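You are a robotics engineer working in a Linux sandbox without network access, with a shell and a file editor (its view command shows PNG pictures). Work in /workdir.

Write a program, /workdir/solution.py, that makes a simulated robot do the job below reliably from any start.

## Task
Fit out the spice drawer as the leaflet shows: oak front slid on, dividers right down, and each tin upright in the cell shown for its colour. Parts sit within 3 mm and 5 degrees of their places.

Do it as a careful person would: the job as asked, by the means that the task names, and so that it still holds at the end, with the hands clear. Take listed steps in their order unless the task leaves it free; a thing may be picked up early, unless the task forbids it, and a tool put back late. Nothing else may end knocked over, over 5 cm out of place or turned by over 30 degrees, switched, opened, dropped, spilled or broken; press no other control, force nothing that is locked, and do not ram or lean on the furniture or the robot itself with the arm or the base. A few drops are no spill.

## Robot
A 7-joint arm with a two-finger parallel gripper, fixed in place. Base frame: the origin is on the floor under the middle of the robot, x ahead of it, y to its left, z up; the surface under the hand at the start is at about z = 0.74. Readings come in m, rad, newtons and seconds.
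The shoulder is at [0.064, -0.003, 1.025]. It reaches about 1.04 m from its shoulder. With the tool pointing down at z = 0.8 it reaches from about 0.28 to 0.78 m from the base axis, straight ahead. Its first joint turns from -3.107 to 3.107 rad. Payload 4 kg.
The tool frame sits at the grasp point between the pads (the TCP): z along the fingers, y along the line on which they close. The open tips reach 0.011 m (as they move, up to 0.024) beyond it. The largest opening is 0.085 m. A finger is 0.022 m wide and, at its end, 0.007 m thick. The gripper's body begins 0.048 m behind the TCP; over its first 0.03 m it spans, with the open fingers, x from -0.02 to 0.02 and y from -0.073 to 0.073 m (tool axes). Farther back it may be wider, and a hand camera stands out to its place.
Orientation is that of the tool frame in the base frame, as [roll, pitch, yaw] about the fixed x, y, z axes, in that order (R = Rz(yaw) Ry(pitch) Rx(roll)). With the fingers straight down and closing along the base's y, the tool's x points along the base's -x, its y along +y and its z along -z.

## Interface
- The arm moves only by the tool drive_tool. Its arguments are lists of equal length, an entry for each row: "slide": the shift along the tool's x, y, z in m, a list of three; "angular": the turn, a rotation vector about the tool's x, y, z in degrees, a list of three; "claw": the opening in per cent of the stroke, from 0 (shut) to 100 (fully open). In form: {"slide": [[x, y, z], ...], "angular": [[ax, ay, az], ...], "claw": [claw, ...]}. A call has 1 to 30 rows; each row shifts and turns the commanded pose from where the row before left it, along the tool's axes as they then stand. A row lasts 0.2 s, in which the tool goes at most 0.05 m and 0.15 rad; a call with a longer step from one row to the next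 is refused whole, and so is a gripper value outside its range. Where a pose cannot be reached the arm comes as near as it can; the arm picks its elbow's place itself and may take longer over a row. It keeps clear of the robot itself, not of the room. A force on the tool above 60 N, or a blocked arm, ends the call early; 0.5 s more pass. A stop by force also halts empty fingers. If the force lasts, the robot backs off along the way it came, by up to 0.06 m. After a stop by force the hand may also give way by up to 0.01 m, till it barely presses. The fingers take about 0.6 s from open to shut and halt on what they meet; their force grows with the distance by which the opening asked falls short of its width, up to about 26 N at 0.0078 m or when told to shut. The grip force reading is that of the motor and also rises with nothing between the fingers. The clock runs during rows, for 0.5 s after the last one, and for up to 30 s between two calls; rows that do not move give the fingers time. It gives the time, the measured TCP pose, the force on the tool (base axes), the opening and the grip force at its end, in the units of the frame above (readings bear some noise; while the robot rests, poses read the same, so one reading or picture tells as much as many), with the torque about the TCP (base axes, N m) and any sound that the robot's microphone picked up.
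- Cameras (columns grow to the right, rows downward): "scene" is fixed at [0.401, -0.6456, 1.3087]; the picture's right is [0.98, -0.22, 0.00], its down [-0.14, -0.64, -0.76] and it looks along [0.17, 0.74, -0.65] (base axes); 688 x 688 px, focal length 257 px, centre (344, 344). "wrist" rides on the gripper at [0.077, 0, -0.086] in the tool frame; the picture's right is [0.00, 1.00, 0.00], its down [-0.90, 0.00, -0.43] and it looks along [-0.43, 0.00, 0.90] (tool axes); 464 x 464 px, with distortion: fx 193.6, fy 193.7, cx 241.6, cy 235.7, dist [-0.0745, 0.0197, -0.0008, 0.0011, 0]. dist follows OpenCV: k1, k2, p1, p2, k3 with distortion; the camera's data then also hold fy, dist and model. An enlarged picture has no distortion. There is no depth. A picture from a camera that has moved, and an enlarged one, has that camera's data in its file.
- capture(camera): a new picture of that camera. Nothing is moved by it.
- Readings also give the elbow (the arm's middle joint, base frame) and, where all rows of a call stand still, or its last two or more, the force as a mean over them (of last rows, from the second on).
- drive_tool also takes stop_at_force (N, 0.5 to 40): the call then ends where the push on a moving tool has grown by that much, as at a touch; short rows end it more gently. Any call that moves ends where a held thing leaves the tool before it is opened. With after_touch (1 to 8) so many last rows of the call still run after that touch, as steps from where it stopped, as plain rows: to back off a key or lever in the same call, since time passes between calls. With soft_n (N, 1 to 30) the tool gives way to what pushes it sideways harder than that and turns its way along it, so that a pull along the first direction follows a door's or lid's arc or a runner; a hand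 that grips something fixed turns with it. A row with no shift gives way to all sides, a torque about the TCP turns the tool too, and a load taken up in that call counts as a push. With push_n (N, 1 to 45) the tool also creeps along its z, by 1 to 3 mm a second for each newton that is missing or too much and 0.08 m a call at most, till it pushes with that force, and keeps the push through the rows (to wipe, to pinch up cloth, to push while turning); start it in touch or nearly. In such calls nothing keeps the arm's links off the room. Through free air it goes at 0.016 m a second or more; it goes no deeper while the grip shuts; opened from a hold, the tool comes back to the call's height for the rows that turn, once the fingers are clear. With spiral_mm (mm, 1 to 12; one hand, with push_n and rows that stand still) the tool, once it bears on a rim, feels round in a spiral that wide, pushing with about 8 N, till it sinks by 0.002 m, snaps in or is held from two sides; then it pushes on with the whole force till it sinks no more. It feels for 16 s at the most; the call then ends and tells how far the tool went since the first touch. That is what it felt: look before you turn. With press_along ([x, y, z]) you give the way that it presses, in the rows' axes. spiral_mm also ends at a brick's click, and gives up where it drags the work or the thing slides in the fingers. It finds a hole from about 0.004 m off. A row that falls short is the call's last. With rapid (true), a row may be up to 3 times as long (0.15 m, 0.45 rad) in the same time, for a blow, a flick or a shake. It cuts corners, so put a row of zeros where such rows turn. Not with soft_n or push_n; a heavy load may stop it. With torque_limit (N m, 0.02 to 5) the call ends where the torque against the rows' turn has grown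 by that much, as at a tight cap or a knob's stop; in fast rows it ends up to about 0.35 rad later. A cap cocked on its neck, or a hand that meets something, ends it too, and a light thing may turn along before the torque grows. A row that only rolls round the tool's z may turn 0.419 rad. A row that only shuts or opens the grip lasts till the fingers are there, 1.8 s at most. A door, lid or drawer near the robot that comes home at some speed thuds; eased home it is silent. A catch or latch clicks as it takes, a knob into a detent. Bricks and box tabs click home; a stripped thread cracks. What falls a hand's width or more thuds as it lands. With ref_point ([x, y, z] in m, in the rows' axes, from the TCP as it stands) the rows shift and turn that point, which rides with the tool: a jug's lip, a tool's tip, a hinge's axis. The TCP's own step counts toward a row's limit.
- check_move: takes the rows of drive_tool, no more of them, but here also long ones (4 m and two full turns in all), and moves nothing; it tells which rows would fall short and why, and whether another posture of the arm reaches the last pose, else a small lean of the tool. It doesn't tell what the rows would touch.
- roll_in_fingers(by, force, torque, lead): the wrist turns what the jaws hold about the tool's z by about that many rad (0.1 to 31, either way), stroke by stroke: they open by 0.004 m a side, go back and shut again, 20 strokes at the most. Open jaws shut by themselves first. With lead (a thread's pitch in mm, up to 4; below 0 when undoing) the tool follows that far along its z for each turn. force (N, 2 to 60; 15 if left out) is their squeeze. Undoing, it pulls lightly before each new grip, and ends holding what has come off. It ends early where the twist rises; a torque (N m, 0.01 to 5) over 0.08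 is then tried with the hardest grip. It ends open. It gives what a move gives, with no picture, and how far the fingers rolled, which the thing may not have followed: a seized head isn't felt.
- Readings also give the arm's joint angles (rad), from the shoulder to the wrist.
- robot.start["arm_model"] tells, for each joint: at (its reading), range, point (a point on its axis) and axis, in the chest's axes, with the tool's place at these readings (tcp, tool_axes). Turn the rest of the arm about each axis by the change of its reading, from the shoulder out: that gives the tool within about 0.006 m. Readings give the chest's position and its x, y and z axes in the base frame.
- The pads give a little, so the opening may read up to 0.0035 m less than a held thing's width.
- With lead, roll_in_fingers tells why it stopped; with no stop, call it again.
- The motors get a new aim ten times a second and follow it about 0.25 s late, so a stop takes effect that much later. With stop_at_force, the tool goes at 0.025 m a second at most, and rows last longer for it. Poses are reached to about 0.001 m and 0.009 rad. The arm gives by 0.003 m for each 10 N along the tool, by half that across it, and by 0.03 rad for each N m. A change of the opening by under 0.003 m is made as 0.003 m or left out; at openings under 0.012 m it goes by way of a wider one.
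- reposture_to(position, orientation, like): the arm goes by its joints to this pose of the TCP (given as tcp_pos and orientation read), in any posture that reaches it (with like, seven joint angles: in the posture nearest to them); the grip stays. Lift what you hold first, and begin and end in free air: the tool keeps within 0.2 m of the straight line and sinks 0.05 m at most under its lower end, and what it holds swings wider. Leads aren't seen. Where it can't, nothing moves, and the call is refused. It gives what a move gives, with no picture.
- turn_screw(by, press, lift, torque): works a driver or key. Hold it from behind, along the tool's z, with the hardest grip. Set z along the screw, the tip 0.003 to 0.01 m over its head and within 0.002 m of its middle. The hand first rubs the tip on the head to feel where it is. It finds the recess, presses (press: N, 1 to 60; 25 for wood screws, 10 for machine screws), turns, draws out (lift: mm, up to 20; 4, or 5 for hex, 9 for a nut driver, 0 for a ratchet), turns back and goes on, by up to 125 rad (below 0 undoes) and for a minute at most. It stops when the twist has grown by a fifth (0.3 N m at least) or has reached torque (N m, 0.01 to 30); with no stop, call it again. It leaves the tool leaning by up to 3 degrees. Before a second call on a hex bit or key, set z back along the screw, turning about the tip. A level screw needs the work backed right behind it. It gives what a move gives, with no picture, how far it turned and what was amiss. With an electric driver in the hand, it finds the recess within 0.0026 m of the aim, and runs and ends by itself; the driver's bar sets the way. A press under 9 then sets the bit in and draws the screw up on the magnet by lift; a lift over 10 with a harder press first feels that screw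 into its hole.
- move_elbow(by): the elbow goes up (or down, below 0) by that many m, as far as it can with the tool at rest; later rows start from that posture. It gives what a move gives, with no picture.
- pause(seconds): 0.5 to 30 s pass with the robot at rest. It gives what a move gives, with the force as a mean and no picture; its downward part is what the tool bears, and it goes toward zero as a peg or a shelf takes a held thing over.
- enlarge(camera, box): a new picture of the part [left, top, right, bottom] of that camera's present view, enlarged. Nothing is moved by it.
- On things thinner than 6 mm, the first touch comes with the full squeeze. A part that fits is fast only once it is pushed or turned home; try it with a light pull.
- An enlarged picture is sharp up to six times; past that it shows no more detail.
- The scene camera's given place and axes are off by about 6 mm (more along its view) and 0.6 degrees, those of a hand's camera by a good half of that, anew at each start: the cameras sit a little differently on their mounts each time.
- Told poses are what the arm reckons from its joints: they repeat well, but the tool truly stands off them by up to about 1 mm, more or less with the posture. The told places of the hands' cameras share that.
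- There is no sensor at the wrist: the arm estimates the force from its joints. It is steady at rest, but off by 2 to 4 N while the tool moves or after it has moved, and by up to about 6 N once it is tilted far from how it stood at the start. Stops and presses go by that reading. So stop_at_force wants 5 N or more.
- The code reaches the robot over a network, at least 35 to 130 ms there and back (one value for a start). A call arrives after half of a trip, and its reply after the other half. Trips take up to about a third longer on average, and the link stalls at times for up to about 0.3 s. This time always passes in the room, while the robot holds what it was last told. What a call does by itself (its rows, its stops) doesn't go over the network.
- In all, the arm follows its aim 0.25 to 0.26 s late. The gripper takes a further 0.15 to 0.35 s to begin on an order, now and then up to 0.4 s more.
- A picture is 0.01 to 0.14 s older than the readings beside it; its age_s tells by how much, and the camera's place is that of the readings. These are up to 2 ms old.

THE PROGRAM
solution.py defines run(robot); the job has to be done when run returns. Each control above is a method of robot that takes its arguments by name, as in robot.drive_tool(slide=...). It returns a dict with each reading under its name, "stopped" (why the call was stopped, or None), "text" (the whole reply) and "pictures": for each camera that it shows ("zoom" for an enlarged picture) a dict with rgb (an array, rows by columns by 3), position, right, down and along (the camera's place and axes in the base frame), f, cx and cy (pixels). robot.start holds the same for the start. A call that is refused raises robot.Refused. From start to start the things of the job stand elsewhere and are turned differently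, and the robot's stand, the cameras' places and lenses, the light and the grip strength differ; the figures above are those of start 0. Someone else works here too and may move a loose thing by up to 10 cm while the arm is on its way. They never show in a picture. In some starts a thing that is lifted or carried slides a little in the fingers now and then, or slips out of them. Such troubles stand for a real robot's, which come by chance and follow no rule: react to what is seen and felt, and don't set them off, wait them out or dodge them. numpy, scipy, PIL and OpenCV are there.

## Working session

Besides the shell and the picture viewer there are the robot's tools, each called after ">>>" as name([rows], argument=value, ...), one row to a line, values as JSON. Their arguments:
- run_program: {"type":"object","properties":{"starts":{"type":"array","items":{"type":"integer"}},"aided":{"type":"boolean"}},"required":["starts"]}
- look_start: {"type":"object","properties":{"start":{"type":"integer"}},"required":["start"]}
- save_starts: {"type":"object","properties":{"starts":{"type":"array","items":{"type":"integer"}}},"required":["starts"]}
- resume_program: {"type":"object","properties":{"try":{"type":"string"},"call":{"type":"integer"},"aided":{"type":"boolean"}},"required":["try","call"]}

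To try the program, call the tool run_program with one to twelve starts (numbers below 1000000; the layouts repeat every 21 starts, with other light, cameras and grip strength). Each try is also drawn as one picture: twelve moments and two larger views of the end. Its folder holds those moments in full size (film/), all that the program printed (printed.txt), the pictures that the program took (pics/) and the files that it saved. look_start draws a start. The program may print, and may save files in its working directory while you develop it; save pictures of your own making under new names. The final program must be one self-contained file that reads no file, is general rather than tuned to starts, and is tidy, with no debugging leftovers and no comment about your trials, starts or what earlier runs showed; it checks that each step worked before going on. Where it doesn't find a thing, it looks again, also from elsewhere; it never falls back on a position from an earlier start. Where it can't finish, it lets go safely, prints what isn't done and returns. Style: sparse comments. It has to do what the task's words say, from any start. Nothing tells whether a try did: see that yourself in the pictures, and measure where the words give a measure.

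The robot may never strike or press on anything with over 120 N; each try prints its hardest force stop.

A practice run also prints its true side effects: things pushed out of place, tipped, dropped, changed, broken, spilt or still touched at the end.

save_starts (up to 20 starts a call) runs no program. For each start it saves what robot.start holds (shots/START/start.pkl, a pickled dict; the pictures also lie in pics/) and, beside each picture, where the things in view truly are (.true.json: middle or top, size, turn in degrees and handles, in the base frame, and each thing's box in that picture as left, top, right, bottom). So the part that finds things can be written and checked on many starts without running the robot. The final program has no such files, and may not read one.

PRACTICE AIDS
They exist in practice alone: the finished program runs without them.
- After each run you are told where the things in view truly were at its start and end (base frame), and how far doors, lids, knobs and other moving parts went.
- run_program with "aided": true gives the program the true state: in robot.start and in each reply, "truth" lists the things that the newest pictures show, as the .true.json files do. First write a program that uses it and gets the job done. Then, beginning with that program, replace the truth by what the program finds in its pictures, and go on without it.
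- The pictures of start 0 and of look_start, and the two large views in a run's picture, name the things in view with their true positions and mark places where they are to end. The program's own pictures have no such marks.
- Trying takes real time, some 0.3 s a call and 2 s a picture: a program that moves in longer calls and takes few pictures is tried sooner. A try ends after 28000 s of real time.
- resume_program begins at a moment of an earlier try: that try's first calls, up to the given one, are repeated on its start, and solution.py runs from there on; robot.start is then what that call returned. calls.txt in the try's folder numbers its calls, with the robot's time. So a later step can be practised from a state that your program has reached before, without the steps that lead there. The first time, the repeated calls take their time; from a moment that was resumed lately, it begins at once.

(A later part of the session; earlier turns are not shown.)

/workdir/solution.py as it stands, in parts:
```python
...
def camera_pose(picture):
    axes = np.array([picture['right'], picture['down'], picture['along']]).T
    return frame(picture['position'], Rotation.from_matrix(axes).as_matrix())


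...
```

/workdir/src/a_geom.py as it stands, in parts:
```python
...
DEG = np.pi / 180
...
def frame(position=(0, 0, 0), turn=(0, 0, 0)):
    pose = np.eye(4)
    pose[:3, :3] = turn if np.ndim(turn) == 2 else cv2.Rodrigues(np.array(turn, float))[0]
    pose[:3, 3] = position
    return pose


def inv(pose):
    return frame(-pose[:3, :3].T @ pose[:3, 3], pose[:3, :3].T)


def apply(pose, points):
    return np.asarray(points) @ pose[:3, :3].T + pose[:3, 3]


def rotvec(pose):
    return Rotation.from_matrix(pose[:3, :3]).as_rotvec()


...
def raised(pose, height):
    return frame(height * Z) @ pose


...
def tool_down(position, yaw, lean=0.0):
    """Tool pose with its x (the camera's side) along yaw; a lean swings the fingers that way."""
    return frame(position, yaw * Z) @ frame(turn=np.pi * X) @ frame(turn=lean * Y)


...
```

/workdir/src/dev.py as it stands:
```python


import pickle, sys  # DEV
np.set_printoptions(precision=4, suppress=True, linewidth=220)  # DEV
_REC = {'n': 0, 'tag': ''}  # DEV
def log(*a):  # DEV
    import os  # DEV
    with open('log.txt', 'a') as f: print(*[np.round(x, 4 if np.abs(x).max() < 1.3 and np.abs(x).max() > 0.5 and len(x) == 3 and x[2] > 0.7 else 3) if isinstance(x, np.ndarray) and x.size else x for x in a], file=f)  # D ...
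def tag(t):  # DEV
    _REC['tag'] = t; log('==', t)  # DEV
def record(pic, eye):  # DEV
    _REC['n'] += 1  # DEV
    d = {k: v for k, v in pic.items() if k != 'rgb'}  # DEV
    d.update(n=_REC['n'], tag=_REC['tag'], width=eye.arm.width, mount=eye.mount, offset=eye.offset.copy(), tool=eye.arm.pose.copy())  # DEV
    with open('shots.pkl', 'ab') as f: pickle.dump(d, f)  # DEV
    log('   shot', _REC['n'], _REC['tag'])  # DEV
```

```bash
cd /workdir && cat src/f_job.py; ls runs runs/009_start3; cat runs/009_start3/log.txt
```

```text
class Part:
    def __init__(self, name, shape, pose):
        self.name, self.shape, self.pose = name, shape, pose
        self.size, self.round = shape.size, isinstance(shape, Cylinder)
        self.placed = False

    def corners(self, margin=0.0):
        return apply(self.pose, self.shape.corners(margin))

    def distance(self, points):
        q = np.abs(apply(inv(self.pose), points) + self.size[2] / 2 * Z)
        if self.round:
            q = np.stack([np.hypot(q[..., 0], q[..., 1]), q[..., 2]], -1) - self.size[1:] / 2
        else:
            q = q - self.size / 2
        return np.linalg.norm(q.clip(0), axis=-1) + q.max(-1).clip(None, 0)


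def hand_points(width):
    """Points all over the hand, in the tool frame."""
    points = []
    for part in hand_parts(width):
        for a, b in itertools.combinations(part[part[:, 2] > -0.12], 2):
            points.append(np.linspace(a, b, int(np.linalg.norm(b - a) / 0.012) + 2))
    return np.unique(np.round(np.vstack(points) / 0.002), axis=0) * 0.002


def around(pose, radius):
    x, y = pose[:2, 3]
    return x - radius, x + radius, y - radius, y + radius


CARRY = TABLE + 0.108


class Job:
    def __init__(self, robot):
        self.robot, self.arm = robot, Arm(robot)
        self.eye = Eye(robot, self.arm)
        self.parts, self.held = [], None

    def view_from(self, camera, yaw, lean=0.0):
        pose = tool_down((0, 0, 0), yaw, lean)
        return frame(camera - apply(pose, self.eye.mount[:3, 3])) @ pose

    def survey(self):
        arm, shots = self.arm, []
        ys = np.array([-0.5, -0.2, 0.1, 0.4]) * 1.0
        ys = ys[::-1] if arm.pose[1, 3] > 0 else ys
        for x, y in [(0.47, y) for y in ys] + [(0.66, y * 0.9) for y in ys[::-1]]:
            pose = self.view_from(np.array([x, y, TABLE + 0.44]), 0.0, 12 * DEG)
            arm.go(pose) if shots else arm.unwind(pose)
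            tag('survey')  # DEV
            shots.append(self.eye.look(apply(arm.pose @ self.eye.mount, [[-0.75, -1.15, 1], [0.75, 0.3, 1]])))
        return shots

    def find_drawer(self, shots):
        height = TABLE + DRAWER[2]
        poses = search(shots, DRAWER_SHAPE, AREA, height, np.arange(0, 180, 2) * DEG, 4, cell=0.003)
        pose, score = best_fit(shots, DRAWER_SHAPE, poses, ON_TABLE)
        pose = pose @ frame(turn=np.pi * Z * (pose[0, 1] < 0))
        close, alone = [], []
        for x, y, z, yaw in ((-0.07, 0.03, 0.2, 90), (-0.15, 0, 0.17, 180), (0.07, 0.03, 0.2, 90), (0.19, 0, 0.17, 0)):
            self.arm.go(self.view_from(apply(pose, [x, y, z]), heading(pose) + yaw * DEG))
            tag('drawer')  # DEV
            close.append(self.eye.look(apply(pose, box_corners((max(x - 0.17, -0.17), -0.075, 0), (min(x + 0.17, 0.17), 0.075, 0)))))
        for shot in close:
            yaws = heading(pose) + np.array([-1, 0, 1]) * DEG
            guesses = search([shot], DRAWER_SHAPE, around(pose, 0.025), height, yaws, 4, cell=0.0015, apart=0.005)
            alone.append(best_fit([shot], DRAWER_SHAPE, guesses + [pose], (0.01, 0.01, 0.005, 0.01, 0.01, 0.03))[0])
        alone += [fit([shot], DRAWER_SHAPE, pose, ON_TABLE) for shot in shots]
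        pose = fit(close + shots, DRAWER_SHAPE, pose, (0.01, 0.01, 0.001, 0, 0, 0.05), (0.001, 0.002, 0.001, 0.001), alone)
        ends = [pose, pose @ frame(turn=np.pi * Z)]
        pose = max(ends, key=lambda end: support(close, RAILS_SHAPE, end))
        log('drawer', pose[:3, 3], heading(pose) / DEG, score, [round(support([s], DRAWER_SHAPE, pose), 2) for s in close], 'cal', self.eye.offset[:3, 3] * 1e3, rotvec(self.eye.offset) / DEG)  # DEV
        self.drawer = Part('drawer', DRAWER_SHAPE, pose)
        return close

    def find_parts(self, shots):
        truth = {}  # DEV
        for t in self.robot.start['truth']: truth[t['name'], tuple(t['centre'])] = t  # DEV
        for t in truth.values():  # DEV
            n = t['name']; pose = frame([*t['centre'][:2], t['foot_top_z'][1]], t['yaw'] * DEG * Z)  # DEV
            if 'front' in n: self.parts.append(Part('front', FRONT_SHAPE, pose @ frame(turn=np.pi / 2 * Z)))  # DEV
            elif 'long' in n: self.parts.append(Part('long', LONG_SHAPES[1], pose))  # DEV
            elif 'short' in n: self.parts.append(Part('short', SHORT_SHAPES[1], pose))  # DEV
            elif 'tin' in n: self.parts.append(Part(n.split()[0], TIN_SHAPE, pose))  # DEV

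    def clearance(self, points, skip):
        near = [p for p in self.parts + [self.drawer] if p is not skip
                and p.distance(points[:1])[0] < 0.22]
        return min([p.distance(points).min() for p in near] + [points[:, 2].min() - TABLE])

    def grasps(self, part):
        """Ways to take the part: (cost, tool pose, the part's pose in the tool, opening on the way in)."""
        reach = tip_reach(part.size[1])
        if part.round:
            azimuth = self.arm.azimuth(part.pose)
            upright = frame(part.pose[:3, 3])
            bases = [(upright @ frame(turn=(azimuth + a * DEG) * Z), 0.0, abs(a) / 300) for a in range(-120, 121, 15)]
            depth, openings = 0.027, (0.072, 0.062)
        elif part.name == 'front':
            bases = [(part.pose, x, abs(x) * 20) for x in (0, -0.015, 0.015)]
            depth, openings = 0.030, (0.046, 0.036)
        else:
            x = -PITCH / 2 if part.name == 'short' else 0.0
            bases = [(part.pose @ frame(turn=a * Z), x, 0.0) for a in (0, np.pi)]
            depth, openings = 0.022, (0.022,)
        for base, x, cost in bases:
            inward = np.sign(apply(inv(base), self.arm.shoulder)[1])
            for lean in np.array([0, 8, -8, 16, -16, 24, -24]) * DEG:
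                pad = np.array([x, 0, 0.01 - depth + 0.011 * abs(np.sin(lean))])
                hold = tool_down(pad, 0.0, lean) @ frame((0.01 - reach) * Z)
                for tilt in np.arange(0, 20, 1.0) * DEG:
                    tool = base @ turned_about(hold, pad, -inward * tilt * X)
                    if self.arm.spare_reach(raised(tool, 0.015)) > 0:
                        for k, opening in enumerate(openings):
                            yield cost + abs(lean) + 5 * tilt + 0.2 * k, tool, inv(hold), opening
                        break

    def plan_grasp(self, part):
        best, points = None, {}
        for cost, tool, held, opening in sorted(self.grasps(part), key=lambda g: g[0]):
            if best and cost > best[0]:
                break
            if opening not in points:
                points[opening] = hand_points(opening)
            room = self.clearance(apply(tool, points[opening]), part)
            cost += 100 * max(0.014 - room, 0) + 1000 * max(0.004 - room, 0)
            if not best or cost < best[0]:
                best = cost, tool, held, opening, room
        if not best:
            raise Trouble(f'the {part.name} is out of reach')
        log('grasp', part.name, best[0], best[1][:3, 3], 'yaw', heading(best[1]) / DEG, 'lean', self.arm.split(best[1])[0] / DEG, best[3:])  # DEV
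        return best[1:4]

    def high(self, tool):
        """The same tool pose, at the height for passing over everything."""
        lowest = min(apply(tool, self.arm.load)[2], tool[2, 3] - 0.026)
        return raised(tool, max(CARRY - lowest, 0))

    def travel(self, tool, **options):
        arm = self.arm
        start = [self.high(arm.aim)] if self.high(arm.aim)[2, 3] - arm.aim[2, 3] > 0.002 else []
        return arm.go(*start, self.high(tool), **options)

    def pick(self, part):
        arm = self.arm
        tool, held, opening = self.plan_grasp(part)
        self.travel(tool, width=max(opening, 0.06))
        tag('pre ' + part.name)  # DEV
        shot = self.eye.look(part.corners(0.03))
        pose = fit([shot], part.shape, part.pose, ON_TABLE)
        log('pre', pose[:3, 3], 'moved', (pose[:3, 3] - part.pose[:3, 3]) * 1e3, wrap(heading(pose) - heading(part.pose)) / DEG, 'support', support([shot], part.shape, pose))  # DEV
        part.pose = pose
        tool, held, opening = self.plan_grasp(part)
        arm.go(self.high(tool), width=opening, wait=2)
        if not arm.go(raised(tool, 0.04), tool, stop_at_force=8):
            raise Trouble('touch on the way down')
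        arm.go(width=0.0, wait=7, free=False)
        self.held, arm.load = held, apply(held, -part.size[2] * Z)
        arm.go(raised(arm.aim, 0.02), step=0.006)
        arm.go(self.high(arm.aim), step=0.02)

    def measure_hold(self, part, shape, seat):
        """Looks at the held part over its seat; gives the drawer's pose as the same picture shows it."""
        arm, eye = self.arm, self.eye
        top = apply(arm.pose @ self.held, shape.outline()[0])
        top = top[apply(inv(arm.pose), top)[:, 0] > -0.03]
        tag('held ' + part.name)  # DEV
        shot = eye.look(np.vstack([top, apply(seat, box_corners((-0.03, -0.07, 0), (0.03, 0.07, 0)))]))
        slack = (0.005, 0.0005, 0.002, 0.002, 0.01, 0.005)
        pose = fit([shot], shape, shot.tool @ self.held, slack)
        loose = fit([shot], shape, pose, (0.01, 0.001, 0.01, 0.002, 0.1, 0.01))
        for p in (pose, loose):  # DEV
            d = inv(shot.tool @ self.held) @ p; log('hold', d[:3, 3] * 1e3, rotvec(d) / DEG, support([shot], shape, p))  # DEV
        self.held = inv(shot.tool) @ pose
        shot.hide(apply(pose, shape.corners(0.001)))
        drawer = fit([shot], DRAWER_SHAPE, self.drawer.pose, (0.001, 0.001, 0, 0, 0, 0.003), (0.002, 0.001, 0.001))
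        d = inv(self.drawer.pose) @ drawer; log('drawer now', d[:3, 3] * 1e3, rotvec(d) / DEG, support([shot], DRAWER_SHAPE, drawer))  # DEV
        return drawer

    def lower(self, seat, force):
        """Lowers the held part toward its seat; gives how far above that it came to rest."""
        arm = self.arm
        arm.go(raised(seat @ inv(self.held), -0.003), step=0.004, stop_at_force=force, free=False)
        left = (arm.pose @ self.held)[2, 3] - seat[2, 3]
        log('lower left', left * 1e3)  # DEV
        return left

    def release(self, opening):
        arm = self.arm
        arm.go(width=opening, wait=6, free=False)
        self.held, arm.load = None, np.zeros(3)
        arm.go(raised(arm.aim, 0.035), step=0.012)

    def place(self, part, place, entry, shape, turns):
        arm = self.arm
        options = [place @ frame(turn=a * DEG * Z) for a in turns]
        place = min(options, key=lambda o: abs(arm.split(self.drawer.pose @ o @ inv(self.held))[1]))
        seat = self.drawer.pose @ place
        self.travel(seat @ inv(self.held))
        arm.go(raised(seat, entry + 0.012) @ inv(self.held), step=0.015)
        seat = self.measure_hold(part, shape, seat) @ place
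        arm.go(raised(seat, entry + 0.004) @ inv(self.held))
        left = self.lower(seat, 8)
        for attempt in range(4):
            if left < 0.004:
                break
            arm.go(raised(seat, entry + 0.012) @ inv(self.held), step=0.01)
            seat = self.measure_hold(part, shape, seat) @ place
            arm.go(raised(seat, entry + 0.004) @ inv(self.held))
            left = self.lower(seat, 12)
        if left > 0.004:
            raise Trouble('not in')
        self.release(part.size[1] + 0.014)
        part.pose, part.placed = seat, True
        arm.go(self.high(arm.aim))
        tag('after ' + part.name)  # DEV
        self.eye.look(part.corners(0.02))

    def run(self):
        shots = self.survey()
        self.find_drawer(shots)
        self.find_parts(shots)
        named = lambda name: [p for p in self.parts if p.name == name and not p.placed]
        floor = FLOOR - DRAWER[2]
        part = named('front')[0]
        self.pick(part)
        self.place(part, frame(((DRAWER[0] + FRONT[1]) / 2 + 0.0003, 0, FRONT[2] - DRAWER[2]), np.pi / 2 * Z), 0.056, FRONT_SHAPE, [0])
        part = named('long')[0]
        self.pick(part)
        self.place(part, frame((0, 0, floor + LONG[2])), -floor, LONG_SHAPES[2], [0, 180])
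        for x in GROOVES:
            part = named('short')[0]
            self.pick(part)
            self.place(part, frame((x, 0, floor + SHORT[2])), -floor, SHORT_SHAPES[2], [90, -90])
        for y, row in zip((0.5, -0.5), PLAN):
            for x, name in enumerate(row):
                part = named(name)[0]
                self.pick(part)
                self.place(part, frame(((x - 2) * PITCH, y * PITCH, floor + TIN[2])), 0.085, TIN_SHAPE, [45, 135, -45, -135])
        self.arm.go(self.view_from(apply(self.drawer.pose, [0, 0.03, 0.28]), 0, 15 * DEG))
        tag('end')  # DEV
        self.eye.look(self.drawer.corners(0.04))


PLAN = (('cinnamon', 'paprika', 'turmeric', 'thyme', 'cloves'), ('ginger', 'poppy', 'mace', 'nutmeg', 'juniper'))


def run(robot):
    try:
        Job(robot).run()
    except Trouble as trouble:
        print('Not done:', trouble)
runs:
002_start1
003_start0
004_start0
004_start1
004_start2
004_start21
004_start3
004_start4
005_start3
006_start3
007_start3
008_start0
008_start1
008_start10
008_start13
008_start16
008_start2
008_start5
008_start6
008_start8
008_start9
009_start3

runs/009_start3:
calls.txt
film
film.png
log.txt
pics
printed.txt
shots.pkl
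solution.py
== survey
   shot 1 survey
   go [0.4126 0.0997 1.0793] miss [-1.454 -0.681 -0.901] [0.236 0.205 0.392] F [ 0.8 -0.4  0.2] w 0.0852 q [ 0.6 -0.   0.2  1.8  0.1  1.2 -0.4] None
== survey
   shot 2 survey
   go [ 0.4126 -0.2003  1.0793] miss [0.6461 1.2189 1.0988] [-0.115 -0.14   0.112] F [0.5 1.  0.2] w 0.0852 q [ 0.   0.1  0.7  1.7 -0.2  1.2  0.7] None
== survey
   shot 3 survey
   go [ 0.4126 -0.5003  1.0793] miss [1.546 0.819 0.799] [-0.032 -0.254 -0.281] F [-0.2  0.5  0.8] w 0.0852 q [-0.8  0.7  0.8  0.8 -0.7  1.7  1.3] None
== survey
   shot 4 survey
   go [ 0.6026 -0.4503  1.0793] miss [0.3461 0.1189 1.1988] [0.055 0.073 0.057] F [ 0.5 -0.2 -1.4] w 0.0852 q [-0.7  0.9  0.7  0.3 -0.7  1.7  0.8] None
== survey
   shot 5 survey
   go [ 0.6026 -0.1803  1.0793] miss [-0.754 -0.381  1.499] [-0.218  0.49   0.057] F [-1.   1.9  2.1] w 0.0852 q [ 0.1  0.6  0.8  1.2 -0.5  1.4  0.7] None
== survey
   shot 6 survey
   go [0.6026 0.0897 1.0793] miss [-0.554 -0.281  0.099] [-0.206  0.204  0.   ] F [-0.7 -1.3  2. ] w 0.0852 q [ 0.7  0.5  0.9  1.3 -0.4  1.3  0.1] None
== survey
   shot 7 survey
   go [0.6026 0.3597 1.0793] miss [-0.6539 -0.4811  0.7988] [-0.056 -0.025 -0.168] F [ 0.5  0.2 -0.2] w 0.0852 q [ 0.9  0.8  0.8  0.7 -0.5  1.6 -0.4] None
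== survey
   shot 8 survey
   go [0.5222 0.0591 0.913 ] miss [-0.275 -0.621 -0.047] [ 0.32 -0.   -0.13] F [0.3 0.  1.3] w 0.0852 q [ 0.6  0.6  0.8  1.7 -0.5  1.1  0.3] None
== drawer
   shot 9 drawer
   go [0.5696 0.0624 0.883 ] miss [ 0.287 -0.443  0.353] [ 0.092 -0.114  0.26 ] F [1.  1.  0.3] w 0.0852 q [ 0.3  0.6  0.3  1.5 -0.2  1.   1.6] None
== drawer
   shot 10 drawer
   go [ 0.5226 -0.0809  0.913 ] miss [-0.059 -0.022  0.253] [ 0.206  0.114 -0.073] F [ 0.6  1.4 -0.7] w 0.0852 q [ 0.3  0.6  0.8  1.7 -0.5  1.1  0.6] None
== drawer
   shot 11 drawer
   go [ 0.5695 -0.1233  0.883 ] miss [ 0.417  0.104 -0.147] [0.091 0.    0.054] F [0.4 1.2 0.8] w 0.0852 q [ 0.3  0.9  1.1  1.5 -0.8  1.3 -0.7] None
< truncated lines 324-342 >
...371518446734
hold [0.17  0.322 0.458] [0.    0.015 0.061] 0.36661618854737005
drawer now [ 0.348 -0.055 -0.   ] [ 0.    0.   -0.01] 0.6682184065083762
   go [ 0.5697 -0.1779  0.8879] miss [ 0.0604 -0.2601  1.0922] [-0.073  0.096 -0.278] F [1.4 1.1 0.4] w 0.0179 q [ 0.1  0.9  0.8  1.2 -0.5  1.4  0.7] None
   go [ 0.5697 -0.1779  0.8249] miss [-0.04  -0.16   3.192] [ 0.053  0.096 -0.278] F [-0.1  0.2  4.1] w 0.0179 q [ 0.   0.9  0.7  1.3 -0.5  1.2  0.7] None
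lower left 0.18946009322551305
   go [ 0.5697 -0.1779  0.8249] miss [-0.04  -0.06   3.192] [-0.073 -0.019 -0.278] F [ 0.5 -0.2  1.2] w 0.0324 q [ 0.   0.9  0.7  1.3 -0.5  1.2  0.7] None
   go [ 0.5697 -0.1779  0.8599] miss [-0.7396  0.1399  1.1922] [-0.073  0.096 -0.278] F [0.2 0.  1.5] w 0.0324 q [ 0.1  0.9  0.7  1.3 -0.5  1.3  0.7] None
   go [ 0.5696 -0.1779  0.874 ] miss [-0.7471 -0.2776  0.9   ] [-0.064  0.084 -0.243] F [ 0.5 -0.7  0.3] w 0.0324 q [ 0.   0.9  0.7  1.3 -0.5  1.3  0.7] None
== after front
   shot 15 after front
grasp long 0.0 [0.766  0.046  0.7909] yaw -94.0 lean [ 0.  0. -0.] (0.022, np.float64(0.015171139101068773))
   go [0.766 0.046 0.874] miss [-0.   0.2  0.9] [0.091 0.229 0.137] F [0.2 1.8 0.6] w 0.0605 q [ 0.2  1.2  1.   0.4 -0.9  1.7 -1.5] None
== pre long
   shot 16 pre long
pre [0.7665 0.0452 0.789 ] moved [ 0.478 -0.767  0.011] 0.11982096901047895 support 0.5437744063954537
grasp long 0.0 [0.7665 0.0452 0.7909] yaw -93.88017903098951 lean [ 0. -0.  0.] (0.022, np.float64(0.015568833992617598))
   go [0.7665 0.0452 0.874 ] miss [-0.7784  0.2669  0.7   ] [-0.034  0.229  0.257] F [ 0.3  0.7 -0.4] w 0.0224 q [ 0.2  1.2  1.   0.4 -0.9  1.7 -1.5] None
   go [0.7665 0.0452 0.7909] miss [-0.678 -0.033 -0.232] [-0.034  0.229  0.257] F [-1.   0.4  1.8] w 0.0224 q [ 0.3  1.3  1.   0.5 -0.9  1.5 -1.5] None
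   go [0.7664 0.0452 0.7909] miss [-0.4936  0.1711  0.8972] [-0.03   0.2    0.225] F [-0.7  0.6  1.8] w 0.006 q [ 0.3  1.3  1.   0.5 -0.9  1.5 -1.5] None
   go [0.7664 0.0452 0.8109] miss [-0.094 -0.129  0.097] [-0.03   0.2    0.225] F [-0.7 -0.2  1.2] w 0.006 q [ 0.2  1.3  1.   0.5 -0.9  1.5 -1.5] None
   go [0.766  0.0452 0.8939] miss [-0.277 -0.587  0.681] [-0.116 -0.218 -0.26 ] F [-0.3  1.6  0.4] w 0.006 q [ 0.2  1.2  0.9  0.3 -0.9  1.7 -1.6] None
   go [ 0.5681 -0.0111  0.8939] miss [ 0.816 -0.238 -0.421] [-0.206  0.115 -0.129] F [-0.8 -0.6  0.2] w 0.006 q [ 0.6  0.8  1.1  1.5 -0.8  1.3 -0.9] None
   go [ 0.5681 -0.0111  0.8565] miss [ 0.216 -0.938 -0.444] [-0.206  0.    -0.129] F [-0.1 -0.9 -0.7] w 0.006 q [ 0.6  0.9  1.1  1.6 -0.8  1.2 -0.9] None
== held long
   shot 17 held long
hold [ 0.213  0.289 -0.246] [0.    0.027 0.139] 0.5885157365785323
hold [0.639 0.35  0.479] [-0.002  1.505  0.189] 0.6202697418462164
drawer now [-0.059  0.363  0.   ] [0.    0.    0.067] 0.7916778534428375
   go [ 0.5682 -0.0108  0.8488] miss [ 0.443 -0.812  0.41 ] [-0.206 -0.026 -0.201] F [-0.4  1.  -1.1] w 0.006 q [ 0.6  0.9  1.1  1.6 -0.8  1.2 -0.9] None
   go [ 0.5682 -0.0108  0.7918] miss [0.443 0.188 1.91 ] [-0.206  0.088 -0.201] F [-0.5 -1.1  2.8] w 0.006 q [ 0.5  1.   1.   1.6 -0.9  1.1 -0.8] stopped in row 15: the force on the tool changed by as much as was asked; the commanded pose now lies on the row's line, as far along as the tool got
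lower left -1.090715229995931
   go [ 0.5686 -0.0106  0.7937] miss [0. 0. 0.] [0. 0. 0.] F [-0.4 -1.2  2.4] w 0.02 q [ 0.5  1.   1.   1.6 -0.9  1.1 -0.8] None
   go [ 0.5686 -0.0106  0.8287] miss [ 0.  -0.5  0.1] [-0.  0. -0.] F [ 1.  -0.3  0.1] w 0.02 q [ 0.6  0.9  1.   1.6 -0.9  1.1 -0.9] None
   go [ 0.5686 -0.0111  0.874 ] miss [-0.1  0.6  0.3] [ 0.229  0.    -0.   ] F [-1.3  1.4  0.8] w 0.02 q [ 0.6  0.9  1.1  1.6 -0.8  1.2 -0.9] None
== after long
   shot 18 after long
grasp short 0.0 [0.6871 0.0049 0.7909] yaw -94.0 lean [ 0.  0. -0.] (0.022, np.float64(0.015046946857361524))
   go [0.6871 0.0049 0.874 ] miss [ 0.207 -0.827  0.5  ] [ 0.092 -0.172  0.194] F [ 0.9 -0.4  0.2] w 0.0601 q [ 0.4  1.1  1.   1.  -0.9  1.4 -1.2] None
== pre short
   shot 19 pre short
pre [ 0.6854 -0.0253  0.7891] moved [ 0.408 -0.341  0.068] 0.18332726971494442 support 0.854800933221734
grasp short 0.0 [0.6874 0.0046 0.791 ] yaw -93.81667273028506 lean [ 0. -0.  0.] (0.022, np.float64(0.014673633074047458))
   go [0.6874 0.0046 0.874 ] miss [-0.205 -0.493  0.3  ] [ 0.092 -0.172  0.378] F [ 0.9 -0.3  0.3] w 0.022 q [ 0.4  1.1  1.   1.  -0.9  1.4 -1.2] None
   go [0.6874 0.0046 0.791 ] miss [ 0.595 -0.393  0.311] [ 0.034 -0.172 -0.138] F [-0.1  0.9  0.7] w 0.022 q [ 0.4  1.2  1.   1.1 -0.9  1.3 -1.1] None
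   go [0.6875 0.0045 0.7911] miss [ 0.276 -0.514 -0.051] [ 0.027 -0.138 -0.11 ] F [0.  0.8 0.9] w 0.006 q [ 0.4  1.2  1.   1.1 -0.9  1.3 -1.1] None
   go [0.6875 0.0045 0.8111] miss [-0.024 -0.014  0.049] [ 0.027 -0.138 -0.11 ] F [0.1 0.9 1.6] w 0.006 q [ 0.4  1.1  1.   1.1 -0.9  1.3 -1.2] None
   go [0.6875 0.0045 0.894 ] miss [-0.42  -0.312 -0.051] [ 0.023 -0.115  0.023] F [0.7 0.  0.7] w 0.006 q [ 0.4  1.   1.1  1.  -0.9  1.5 -1.2] None
   go [0.5381 0.079  0.8939] miss [-0.325 -0.052  0.079] [-0.091  0.115 -0.026] F [ 0.3 -1.  -0.1] w 0.006 q [ 0.6  0.7  0.8  1.6 -0.5  1.1  0.3] None
   go [0.5381 0.079  0.8565] miss [-0.725  0.348  0.656] [-0.091  0.115  0.088] F [-0.9  0.1  0.4] w 0.006 q [ 0.6  0.7  0.7  1.7 -0.6  1.   0.3] None
== held short
   shot 20 held short
hold [-0.513  0.449  0.318] [0.    0.022 0.047] 0.7404760920863963
hold [-0.53   0.566  0.461] [ 0.     0.031 -0.028] 0.727112362246648
drawer now [-0.08  0.34 -0.  ] [ 0.    -0.     0.013] 0.787194857263752
   go [0.539  0.0786 0.8482] miss [-0.156  0.201 -0.614] [-0.091 -0.022  0.055] F [-0.5  0.4  1.8] w 0.006 q [ 0.6  0.7  0.7  1.7 -0.6  1.   0.3] None
   go [0.539  0.0786 0.7912] miss [-0.3562  0.4013  1.2857] [ 0.034 -0.136  0.055] F [-1.1  0.5  4.1] w 0.006 q [ 0.6  0.8  0.7  1.7 -0.6  0.9  0.4] None
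lower left -1.7842283043387752
   go [0.539  0.0786 0.7912] miss [-0.356  0.201 -0.214] [ 0.034 -0.136  0.055] F [-1.  -0.2 -0.1] w 0.02 q [ 0.6  0.8  0.7  1.7 -0.6  0.8  0.4] None
   go [0.539  0.0786 0.8262] miss [-0.856  0.901  0.386] [ 0.034 -0.022  0.055] F [0.8 0.3 0.3] w 0.02 q [ 0.6  0.8  0.7  1.7 -0.6  0.9  0.3] None
   go [0.5388 0.0787 0.874 ] miss [-0.449  0.689 -0.2  ] [ 0.03  -0.019  0.048] F [ 0.2  0.3 -0.4] w 0.02 q [ 0.6  0.7  0.8  1.7 -0.5  1.   0.3] None
== after short
   shot 21 after short
grasp short 0.0 [0.6971 0.1569 0.7909] yaw -94.0 lean [ 0.  0. -0.] (0.022, np.float64(0.015046946857361524))
   go [0.6971 0.1569 0.874 ] miss [0.107 0.473 0.6  ] [0.091 0.    0.309] F [ 0.7 -0.7  1. ] w 0.0601 q [ 0.6  1.1  1.   0.8 -0.9  1.5 -1.5] None
== pre short
   shot 22 pre short
pre [0.6957 0.1261 0.789 ] moved [ 0.703 -0.937  0.028] 0.09388539795773178 support 0.8642603358784131
grasp short 0.0 [0.6977 0.156  0.7909] yaw -93.90611460204228 lean [ 0. -0.  0.] (0.022, np.float64(0.014309822524474661))
   go [0.6977 0.156  0.874 ] miss [-0.347  0.106 -0.4  ] [0.091 0.115 0.288] F [ 0.3 -0.7  1.7] w 0.022 q [ 0.6  1.1  1.   0.9 -0.9  1.5 -1.5] None
   go [0.6977 0.156  0.7909] miss [-0.447  0.306  0.151] [0.034 0.115 0.288] F [-0.2  0.6  1.3] w 0.022 q [ 0.6  1.2  1.   0.9 -0.9  1.4 -1.5] None
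   go [0.6977 0.156  0.791 ] miss [-0.391  0.168  0.332] [ 0.087 -0.014  0.252] F [-0.1  0.8  1.5] w 0.006 q [ 0.6  1.2  1.   0.9 -0.9  1.4 -1.5] None
   go [0.6977 0.156  0.811 ] miss [0.309 0.068 0.532] [0.087 0.1   0.252] F [0.2 1.6 1.3] w 0.006 q [ 0.6  1.2  1.   0.9 -0.9  1.4 -1.5] None
   go [0.6977 0.156  0.8939] miss [-0.4295 -0.3405  0.9931] [0.076 0.088 0.221] F [-2.2  1.1 -0.9] w 0.006 q [ 0.6  1.1  1.   0.8 -0.9  1.6 -1.5] None
   go [0.5381 0.019  0.8939] miss [0.103 0.148 0.679] [0.206 0.115 0.088] F [-1.6  0.9  0.1] w 0.006 q [ 0.5  0.6  0.8  1.6 -0.5  1.1  0.4] None
   go [0.5381 0.019  0.8565] miss [ 0.003 -0.752 -0.344] [0.091 0.    0.203] F [ 0.5 -0.4  1.2] w 0.006 q [ 0.5  0.7  0.8  1.7 -0.6  1.   0.5] None
== held short
   shot 23 held short
hold [-0.483  0.345  0.033] [0.    0.021 0.032] 0.647298274728822
hold [ 0.27   0.571 -1.597] [-0.001  2.16  -0.035] 0.7000256226578878
drawer now [-0.305  0.059  0.   ] [-0.    -0.     0.017] 0.7579795966330043
   go [0.5386 0.0189 0.8485] miss [ 0.47   0.282 -0.5  ] [ 0.206 -0.021 -0.041] F [0.4 1.1 0.9] w 0.006 q [ 0.5  0.7  0.7  1.7 -0.6  1.   0.5] None
   go [0.5386 0.0189 0.7915] miss [-0.13   0.382  2.1  ] [0.148 0.38  0.073] F [0.2 1.8 2.6] w 0.006 q [ 0.5  0.8  0.7  1.8 -0.6  0.8  0.5] stopped in row 15: the force on the tool changed by as much as was asked; the commanded pose now lies on the row's line, as far along as the tool got
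lower left -0.7032858070991077
   go [0.5385 0.0193 0.7936] miss [0.3 0.  0.1] [-0.468 -0.286 -0.115] F [0.7 1.5 1.5] w 0.02 q [ 0.5  0.8  0.7  1.7 -0.6  0.8  0.5] None
   go [0.5385 0.0193 0.8286] miss [ 0.2 -0.4  0.5] [-0.469 -0.172 -0.   ] F [0.8 0.7 0.9] w 0.02 q [ 0.5  0.7  0.7  1.7 -0.6  0.9  0.5] None
   go [0.5387 0.0189 0.874 ] miss [ 0.8 -0.5 -0.3] [ 0.     0.001 -0.115] F [-0.7  1.8 -0.5] w 0.02 q [ 0.5  0.7  0.7  1.7 -0.5  1.   0.4] None
== after short
   shot 24 after short
grasp short 0.0 [0.7251 0.0029 0.7909] yaw -94.0 lean [ 0.  0. -0.] (0.022, np.float64(0.026920997883030817))
   go [0.7251 0.0029 0.874 ] miss [ 0.407  0.673 -1.2  ] [-0.378  0.057  0.08 ] F [-0.3  0.6  1.4] w 0.0601 q [ 0.3  1.1  1.   0.8 -0.9  1.5 -1.3] None
== pre short
   shot 25 pre short
pre [ 0.7237 -0.028   0.789 ] moved [ 0.656 -0.953  0.036] 0.21725655703356989 support 0.8560671120462924
grasp short 0.0 [0.7256 0.002  0.791 ] yaw -93.78274344296644 lean [ 0. -0.  0.] (0.022, np.float64(0.02695735422065182))
   go [0.7256 0.002  0.874 ] miss [ 0.164  0.019 -0.8  ] [-0.033 -0.401  0.24 ] F [0.2 1.1 0.3] w 0.022 q [ 0.3  1.1  1.   0.8 -0.9  1.5 -1.3] None
   go [0.7256 0.002  0.791 ] miss [ 0.164  1.019 -0.557] [-0.092 -0.401 -0.276] F [0.8 1.8 0.7] w 0.022 q [ 0.3  1.2  1.   0.9 -0.9  1.4 -1.2] None
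   go [0.7257 0.0022 0.7908] miss [ 0.132  0.815 -0.246] [-0.074 -0.321 -0.221] F [0.3 1.9 1.1] w 0.006 q [ 0.3  1.2  1.   0.9 -0.9  1.4 -1.2] None
   go [0.7257 0.0022 0.8108] miss [0.332 0.215 0.054] [-0.074 -0.321 -0.221] F [0.1 0.  1.2] w 0.006 q [ 0.3  1.2  1.   0.9 -0.9  1.4 -1.2] None
   go [0.7257 0.0022 0.894 ] miss [0.276 0.179 0.209] [-0.061 -0.267 -0.184] F [0.  0.1 0.8] w 0.006 q [ 0.3  1.1  1.   0.7 -0.9  1.6 -1.3] None
   go [ 0.5381 -0.041   0.8939] miss [ 0.13   0.348 -0.521] [0.206 0.115 0.203] F [-0.4  0.5  1.2] w 0.006 q [ 0.4  0.6  0.8  1.6 -0.5  1.1  0.5] None
   go [ 0.5381 -0.041   0.8565] miss [ 0.23  -0.052 -0.344] [0.206 0.    0.26 ] F [-0.5  0.4  0.7] w 0.006 q [ 0.4  0.7  0.7  1.7 -0.6  1.   0.6] None
== held short
   shot 26 held short
hold [ 0.1    0.382 -0.036] [ 0.    -0.004  0.06 ] 0.5507159434490482
hold [0.5706 0.5129 0.7863] [ 0.    -0.406 -0.004] 0.5950570894605894
drawer now [-0.1    0.248 -0.   ] [ 0.   -0.    0.03] 0.7334606583110069
   go [ 0.5382 -0.0413  0.8486] miss [ 0.366 -0.186  0.419] [0.206 0.119 0.23 ] F [0.4 0.8 0.3] w 0.006 q [ 0.4  0.7  0.7  1.7 -0.6  1.   0.6] None
   go [ 0.5382 -0.0413  0.7916] miss [-1.134  0.614 34.919] [0.148 0.119 0.115] F [-2.7  1.4  1.1] w 0.006 q [ 0.3  0.7  0.7  1.7 -0.6  0.9  0.6] stopped in row 8: the force on the tool changed by as much as was asked; the commanded pose now lies on the row's line, as far along as the tool got
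lower left 31.98183094379836
   go [ 0.5382 -0.0413  0.8566] miss [0.966 0.014 0.119] [-0.206 -0.225 -0.172] F [-1.  -0.2 -1. ] w 0.006 q [ 0.4  0.7  0.7  1.7 -0.5  1.   0.6] None
== held short
   shot 27 held short
hold [-1.129 -0.007  0.147] [-0.    -0.007 -0.013] 0.5716978995074374
hold [-2.035 -0.05   3.294] [-0.    -1.954 -0.035] 0.6384681582130661
drawer now [ 0.089  1.197 -0.   ] [0.    0.    0.031] 0.7297753151422358
   go [ 0.5403 -0.0415  0.8484] miss [ 0.387 -0.396 -0.338] [-0.034 -0.047  0.072] F [-2.1 -1.1 -0.8] w 0.006 q [ 0.4  0.7  0.7  1.7 -0.6  1.   0.6] None
   go [ 0.5403 -0.0415  0.7914] miss [ 2.187  0.204 17.662] [ 0.091  0.526 -0.043] F [1.9 1.  2.6] w 0.006 q [ 0.3  0.8  0.7  1.7 -0.6  0.9  0.6] stopped in row 13: the force on the tool changed by as much as was asked; the commanded pose now lies on the row's line, as far along as the tool got
lower left 14.928602701037686
   go [ 0.5403 -0.0415  0.8564] miss [-0.913  0.004  0.362] [ 0.034 -0.391 -0.042] F [-0.5  0.   0.6] w 0.006 q [ 0.4  0.7  0.7  1.7 -0.5  1.   0.5] None
== held short
   shot 28 held short
hold [-0.176  0.042  0.117] [ 0.    -0.006  0.009] 0.27657494268838756
hold [-1.144  0.319  4.741] [ 0.    -0.577  0.045] 0.3356890446689089
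drawer now [ 0.455 -1.025 -0.   ] [0.    0.    0.128] 0.6847730981058234
   go [ 0.5383 -0.042   0.8483] miss [-0.018 -0.745 -0.424] [-0.32   0.016  0.16 ] F [-0.3  0.4  0.5] w 0.006 q [ 0.3  0.7  0.7  1.7 -0.5  0.9  0.6] None
   go [ 0.5383 -0.042   0.7913] miss [ 2.982 -0.045 18.976] [ 0.035  0.818 -0.127] F [0.1 0.5 1.3] w 0.006 q [ 0.3  0.8  0.7  1.7 -0.6  0.8  0.6] stopped in row 13: the force on the tool changed by as much as was asked; the commanded pose now lies on the row's line, as far along as the tool got
lower left 16.38739079859375
   go [ 0.5383 -0.042   0.8563] miss [-0.118  0.655 -0.024] [-0.091  0.131 -0.126] F [-0.3  0.9 -0.1] w 0.006 q [ 0.4  0.7  0.7  1.7 -0.5  1.   0.5] None
== held short
   shot 29 held short
hold [-0.226  0.014  0.208] [-0.    -0.001  0.001] 0.30405868475179315
hold [-1.022  0.101  3.699] [ 0.    -1.098  0.025] 0.32771777656596446
drawer now [-0.031 -0.137 -0.   ] [ 0.     0.    -0.011] 0.07291127441192122
   go [ 0.5394 -0.0414  0.8481] miss [-0.057 -1.086  0.083] [ 0.207 -0.269  0.307] F [-0.6  1.4 -0.4] w 0.006 q [ 0.3  0.7  0.7  1.7 -0.5  1.   0.5] None
   go [ 0.5394 -0.0414  0.7911] miss [-0.257  0.014 18.083] [0.091 0.418 0.02 ] F [-0.4  0.   2.7] w 0.006 q [ 0.3  0.8  0.7  1.7 -0.6  0.9  0.6] stopped in row 13: the force on the tool changed by as much as was asked; the commanded pose now lies on the row's line, as far along as the tool got
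lower left 15.292215718885394
   go [ 0.5394 -0.0414  0.8561] miss [ 0.743 -0.986  0.183] [-0.091 -0.327 -0.094] F [-0.1 -0.6 -0.3] w 0.006 q [ 0.3  0.7  0.7  1.7 -0.5  1.   0.5] None
== held short
   shot 30 held short
hold [-0.305  0.009  0.1  ] [ 0.    -0.006  0.009] 0.27780260387325567
hold [-0.97   0.091  3.551] [ 0.    -0.386  0.029] 0.3009187842800212
drawer now [ 0.054  0.086 -0.   ] [0.   0.   0.01] 0.05865958813696986
   go [ 0.5399 -0.0415  0.848 ] miss [-0.797  0.113 -0.42 ] [-0.091 -0.378  0.032] F [0.9 0.6 0.8] w 0.006 q [ 0.3  0.7  0.7  1.7 -0.5  1.   0.5] None
   go [ 0.5399 -0.0415  0.791 ] miss [-0.697  0.213 18.08 ] [0.034 0.023 0.032] F [-0.2 -0.8  0.3] w 0.006 q [ 0.3  0.8  0.7  1.7 -0.6  0.9  0.6] stopped in row 13: the force on the tool changed by as much as was asked; the commanded pose now lies on the row's line, as far along as the tool got
lower left 15.092052635014564
```

```bash
cd /workdir && ls runs/009_start3/pics | head -80 | tr '\n' ' '; cat mont.py; cat off.py
```

```text
000_scene.json 000_scene.png 000_wrist.json 000_wrist.png 003_zoom.json 003_zoom.png 005_zoom.json 005_zoom.png 008_zoom.json 008_zoom.png 010_zoom.json 010_zoom.png 012_zoom.json 012_zoom.png 015_zoom.json 015_zoom.png 017_zoom.json 017_zoom.png 020_zoom.json 020_zoom.png 023_zoom.json 023_zoom.png 025_zoom.json 025_zoom.png 028_zoom.json 028_zoom.png 030_zoom.json 030_zoom.png 033_zoom.json 033_zoom.png 043_zoom.json 043_zoom.png 050_zoom.json 050_zoom.png 053_zoom.json 053_zoom.png 063_zoom.json 063_zoom.png 071_zoom.json 071_zoom.png 073_zoom.json 073_zoom.png 083_zoom.json 083_zoom.png 090_zoom.json 090_zoom.png 093_zoom.json 093_zoom.png 103_zoom.json 103_zoom.png 110_zoom.json 110_zoom.png 112_zoom.json 112_zoom.png 122_zoom.json 122_zoom.png 126_zoom.json 126_zoom.png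 131_zoom.json 131_zoom.png 135_zoom.json 135_zoom.png 140_zoom.json 140_zoom.png import sys
from PIL import Image
out=sys.argv[1]; cols=int(sys.argv[2]); sz=int(sys.argv[3]); fs=sys.argv[4:]
rows=(len(fs)+cols-1)//cols
M=Image.new('RGB',(cols*sz,rows*sz))
from PIL import ImageDraw
for i,f in enumerate(fs):
    im=Image.open(f).convert('RGB'); s=sz/max(im.size); im=im.resize((int(im.size[0]*s),int(im.size[1]*s)),Image.LANCZOS)
    ImageDraw.Draw(im).text((3,3),'/'.join(f.split('/')[-3:])[-44:],fill=(0,255,255))
    M.paste(im,((i%cols)*sz,(i//cols)*sz))
M.save(out)
"""offline helpers: rebuild Shots from a run folder"""
import pickle,glob,json,sys,re,time,types,os
import numpy as np,cv2
from PIL import Image
exec(''.join(open(f).read() for f in ['src/a_geom.py']+sorted(glob.glob('src/[b-y]_*.py'))))
np.set_printoptions(precision=4,suppress=True,linewidth=220)
def log(*a): pass
def tag(*a): pass
def load(run,useoff=False,tags=None,ns=None):
    R=[];f=open(run+'/shots.pkl','rb')
    while 1:
        try:R.append(pickle.load(f))
        except EOFError:break
    fs=[p for p in sorted(glob.glob(run+'/pics/*zoom.png'),key=lambda p:int(os.path.basename(p).split('_')[0]))]
    fs=fs[len(fs)-len(R):]
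    eye=types.SimpleNamespace(mount=R[0]['mount'],offset=R[-1]['offset'].copy() if useoff else np.eye(4))
    out=[]
    for r,p in zip(R,fs):
        if tags and not any(r['tag'].startswith(t) for t in tags): continue
        if ns and r['n'] not in ns: continue
        r['rgb']=np.array(Image.open(p).convert('RGB')); s=Shot(r,eye,r['width']); s.tag=r['tag']; s.n=r['n']; s.path=p; s.rec=r; out.append(s)
    return out,eye
def truth(start):
    T={}
    for c in('scene','wrist'):
        for t in json.load(open(f'shots/{start%21}/pics/000_{c}.true.json'))['things']: T[t['name'],tuple(t['centre'])]=t
    return list(T.values())
def startno(run): return int(re.search(r'start(\d+)',run)[1])
def overlay(s,items,sc=1,mask=True):
    im=cv2.resize(s.rgb.astype(np.uint8),None,fx=sc,fy=sc,interpolation=cv2.INTER_CUBIC)
    if mask:
        cs,_=cv2.findContours(cv2.resize(s.free,None,fx=sc,fy=sc),cv2.RETR_LIST,cv2.CHAIN_APPROX_SIMPLE); cv2.drawContours(im,cs,-1,(0,255,255),1)
    for shape,pose in items:
        for u in project_edges(s,shape,pose)[2]: cv2.circle(im,(int((u[0]+.5)*sc),int((u[1]+.5)*sc)),1,(0,0,255),-1 )
    cv2.putText(im,f'{s.n} {s.tag}',(3,14),0,.5,(0,255,255),1)
    return im
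def mont(ims,cols,out='m.png',sz=None):
    if sz: ims=[cv2.resize(i,(sz,sz),interpolation=cv2.INTER_AREA) for i in ims]
    ims=list(ims)
    while len(ims)%cols: ims.append(ims[0]*0)
    Image.fromarray(np.vstack([np.hstack(ims[i:i+cols]) for i in range(0,len(ims),cols)])).save(out)
```

```bash
cd /workdir && P=runs/009_start3/pics; python3 mont.py m.png 3 464 $P/103_zoom.png $P/110_zoom.png $P/122_zoom.png $P/126_zoom.png $P/131_zoom.png $P/135_zoom.png
```

```text
(no output)
```

View /workdir/m.png

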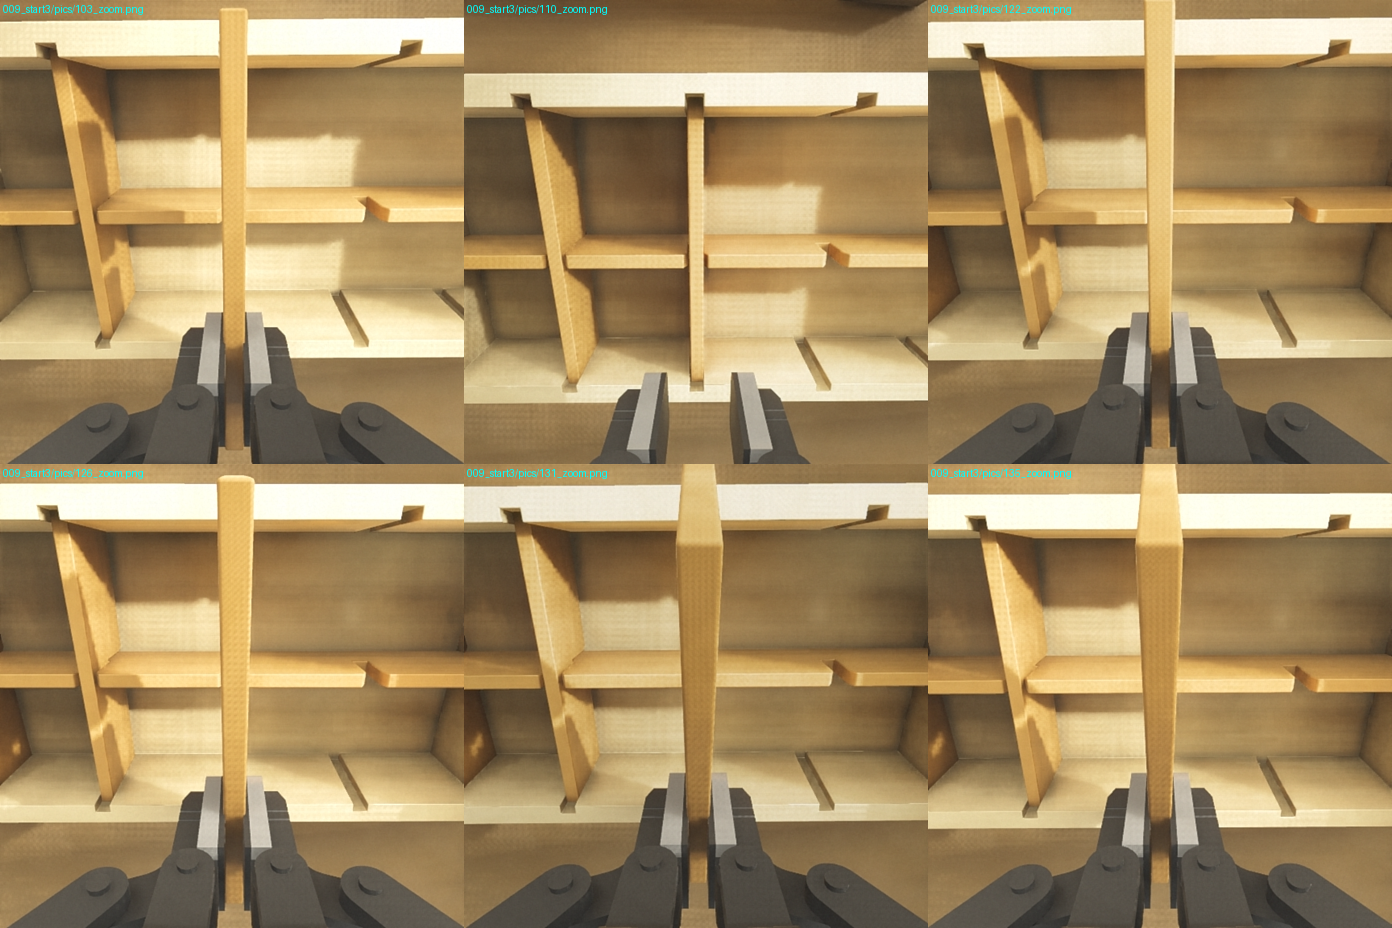

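```bash
cd /workdir && sed -n 95,135p runs/009_start3/calls.txt | cut -c1-150; cat dev/* 2>/dev/null | head -5; ls dev
```

```text
95 174.5 s drive_tool
96 177.7 s drive_tool
97 178.9 s drive_tool
98 179.0 s enlarge
99 179.9 s drive_tool
100 182.1 s drive_tool
101 183.5 s drive_tool
102 183.6 s enlarge
103 184.5 s drive_tool
104 187.8 s drive_tool
105 189.4 s drive_tool
106 189.5 s enlarge
107 190.4 s drive_tool
108 193.7 s drive_tool
109 195.3 s drive_tool
110 195.4 s enlarge
111 196.2 s drive_tool
112 199.5 s drive_tool
113 201.1 s drive_tool
114 201.2 s enlarge
115 202.1 s drive_tool
116 205.3 s drive_tool
import numpy as np, cv2, pickle
from scipy.spatial.transform import Rotation as Rot

def down(yaw, lean=0.0):
    """tool down; yaw = direction of tool x"""
base0.py
gather.py
kin0.py
```

```bash
cd /workdir && grep -n enlarge runs/009_start3/calls.txt | awk -F'[: ]' '{printf "%s ", $2}'; cat > ex.sh <<'EOF'
#!/bin/bash
# ex.sh file : dev build plus an experiment's run()
cd /workdir; cat src/a_geom.py src/dev.py src/[b-y]_*.py "$1" > solution.py; python3 -m py_compile solution.py && wc -l solution.py
EOF
chmod +x ex.sh; cat > dev/e1.py <<'EOF'

def run(robot):
    print(robot.start.keys())
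    pose = frame(robot.start['tcp_pos'], Rotation.from_euler('xyz', robot.start['orientation']).as_matrix())
    def go(t):
        nonlocal pose
        m = inv(pose) @ t
        n = int(max(np.linalg.norm(m[:3,3])/0.04, np.linalg.norm(rotvec(m))/0.13))+1
        ps = [pose @ frame(m[:3,3]*k/n, rotvec(m)*k/n) for k in range(n+1)]
        ms = [inv(a)@b for a,b in zip(ps, ps[1:])]
        r = robot.drive_tool(slide=[x[:3,3].tolist() for x in ms], angular=[(rotvec(x)/DEG).tolist() for x in ms], claw=[0]*n)
        pose = t
        return r
    go(raised(pose, 0.1))
    sc = robot.capture(camera='scene')['pictures']['scene']
    C = camera_pose(sc)
    def zoom(p, side=110):
        q = apply(inv(C), p); u = q[:2]/q[2]*sc['f'] + [sc['cx'], sc['cy']]
        l, t = (u - side/2).astype(int).tolist()
        robot.enlarge(camera='scene', box=[l, t, l+side, t+side])
    go(tool_down((0.42, -0.40, 1.2), 0))
    zoom(apply(pose, [0.09, 0, 0.03])); zoom(apply(pose, [0.03, 0, 0.03]))
    go(tool_down((0.41, -0.38, 1.2), -90*DEG))
    zoom(apply(pose, [0.09, 0, 0.03]))
    go(tool_down((0.41, -0.38, 1.2), -60*DEG, 30*DEG))
    zoom(apply(pose, [0.09, 0, 0.03]))
EOF
./ex.sh dev/e1.py
```

```text
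2 4 6 8 10 12 14 16 18 20 22 24 26 34 40 42 50 56 58 66 72 74 82 88 90 98 102 106 110 114 830 solution.py
```

>>> resume_program(try="009_start3", call=97, aided=true)

```text
start 3: the program ran to its end; ended at 191 s after 9 calls; force stops 0; side effects: sd short2 is still touched; picture: runs/010_start3/film.png
truly, at the start (base frame, m): oak drawer front middle [0.753, -0.296, 0.786], turned 37.0 degrees; long divider middle [0.766, 0.046, 0.767], turned -94.0 degrees; short divider middle [0.685, -0.025, 0.767], turned -94.0 degrees; short divider middle [0.695, 0.127, 0.767], turned -94.0 degrees; short divider middle [0.723, -0.027, 0.767], turned -94.0 degrees; short divider middle [0.733, 0.125, 0.767], turned -94.0 degrees; cinnamon tin middle [0.608, 0.315, 0.782], turned -124.0 degrees; paprika tin middle [0.538, 0.207, 0.782], turned -90.0 degrees; turmeric tin middle [0.429, -0.255, 0.782], turned -84.0 degrees; thyme tin middle [0.702, 0.233, 0.782], turned -74.0 degrees; cloves tin middle [0.464, 0.339, 0.782], turned -37.0 degrees; ginger tin middle [0.615, -0.239, 0.782], turned -102.0 degrees; poppy seeds tin middle [0.684, 0.316, 0.782], turned -94.0 degrees; mace tin middle [0.624, 0.22, 0.782], turned -92.0 degrees; nutmeg tin middle [0.603, -0.366, 0.782], turned -94.0 degrees; juniper tin middle [0.509, -0.293, 0.782], turned -33.0 degrees
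truly, at the end (base frame, m): oak drawer front middle [0.568, -0.177, 0.787], turned -90.0 degrees; long divider middle [0.568, -0.01, 0.769], turned -90.0 degrees; short divider middle [0.568, 0.08, 0.769], turned 0.0 degrees; short divider middle [0.569, 0.02, 0.769], turned 0.0 degrees; short divider middle [0.434, -0.405, 1.192], turned -60.0 degrees; short divider middle [0.733, 0.124, 0.767], turned -94.0 degrees; cinnamon tin middle [0.608, 0.315, 0.782], turned -124.0 degrees; turmeric tin middle [0.429, -0.255, 0.782], turned -84.0 degrees; thyme tin middle [0.702, 0.233, 0.782], turned -74.0 degrees; ginger tin middle [0.615, -0.239, 0.782], turned -102.0 degrees; poppy seeds tin middle [0.684, 0.316, 0.782], turned -94.0 degrees; mace tin middle [0.624, 0.22, 0.782], turned -92.0 degrees; nutmeg tin middle [0.603, -0.366, 0.782], turned -94.0 degrees; juniper tin middle [0.509, -0.293, 0.782], turned -33.0 degrees
dict_keys(['stopped', 'text', 't', 'tcp_pos', 'orientation', 'ft_force', 'torque', 'width', 'grip_force', 'joint angles', 'elbow', "joints allow a turn about the tool's z of", 'chest position', 'chest axes', 'truth', 'pictures', 'arm_model'])
```

```bash
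cd /workdir; ls runs/010_start3/pics | grep png; python3 mont.py m.png 2 688 $(ls runs/010_start3/pics/*zoom.png | tail -4)
```

```text
124_scene.png
126_zoom.png
127_zoom.png
129_zoom.png
132_zoom.png
```

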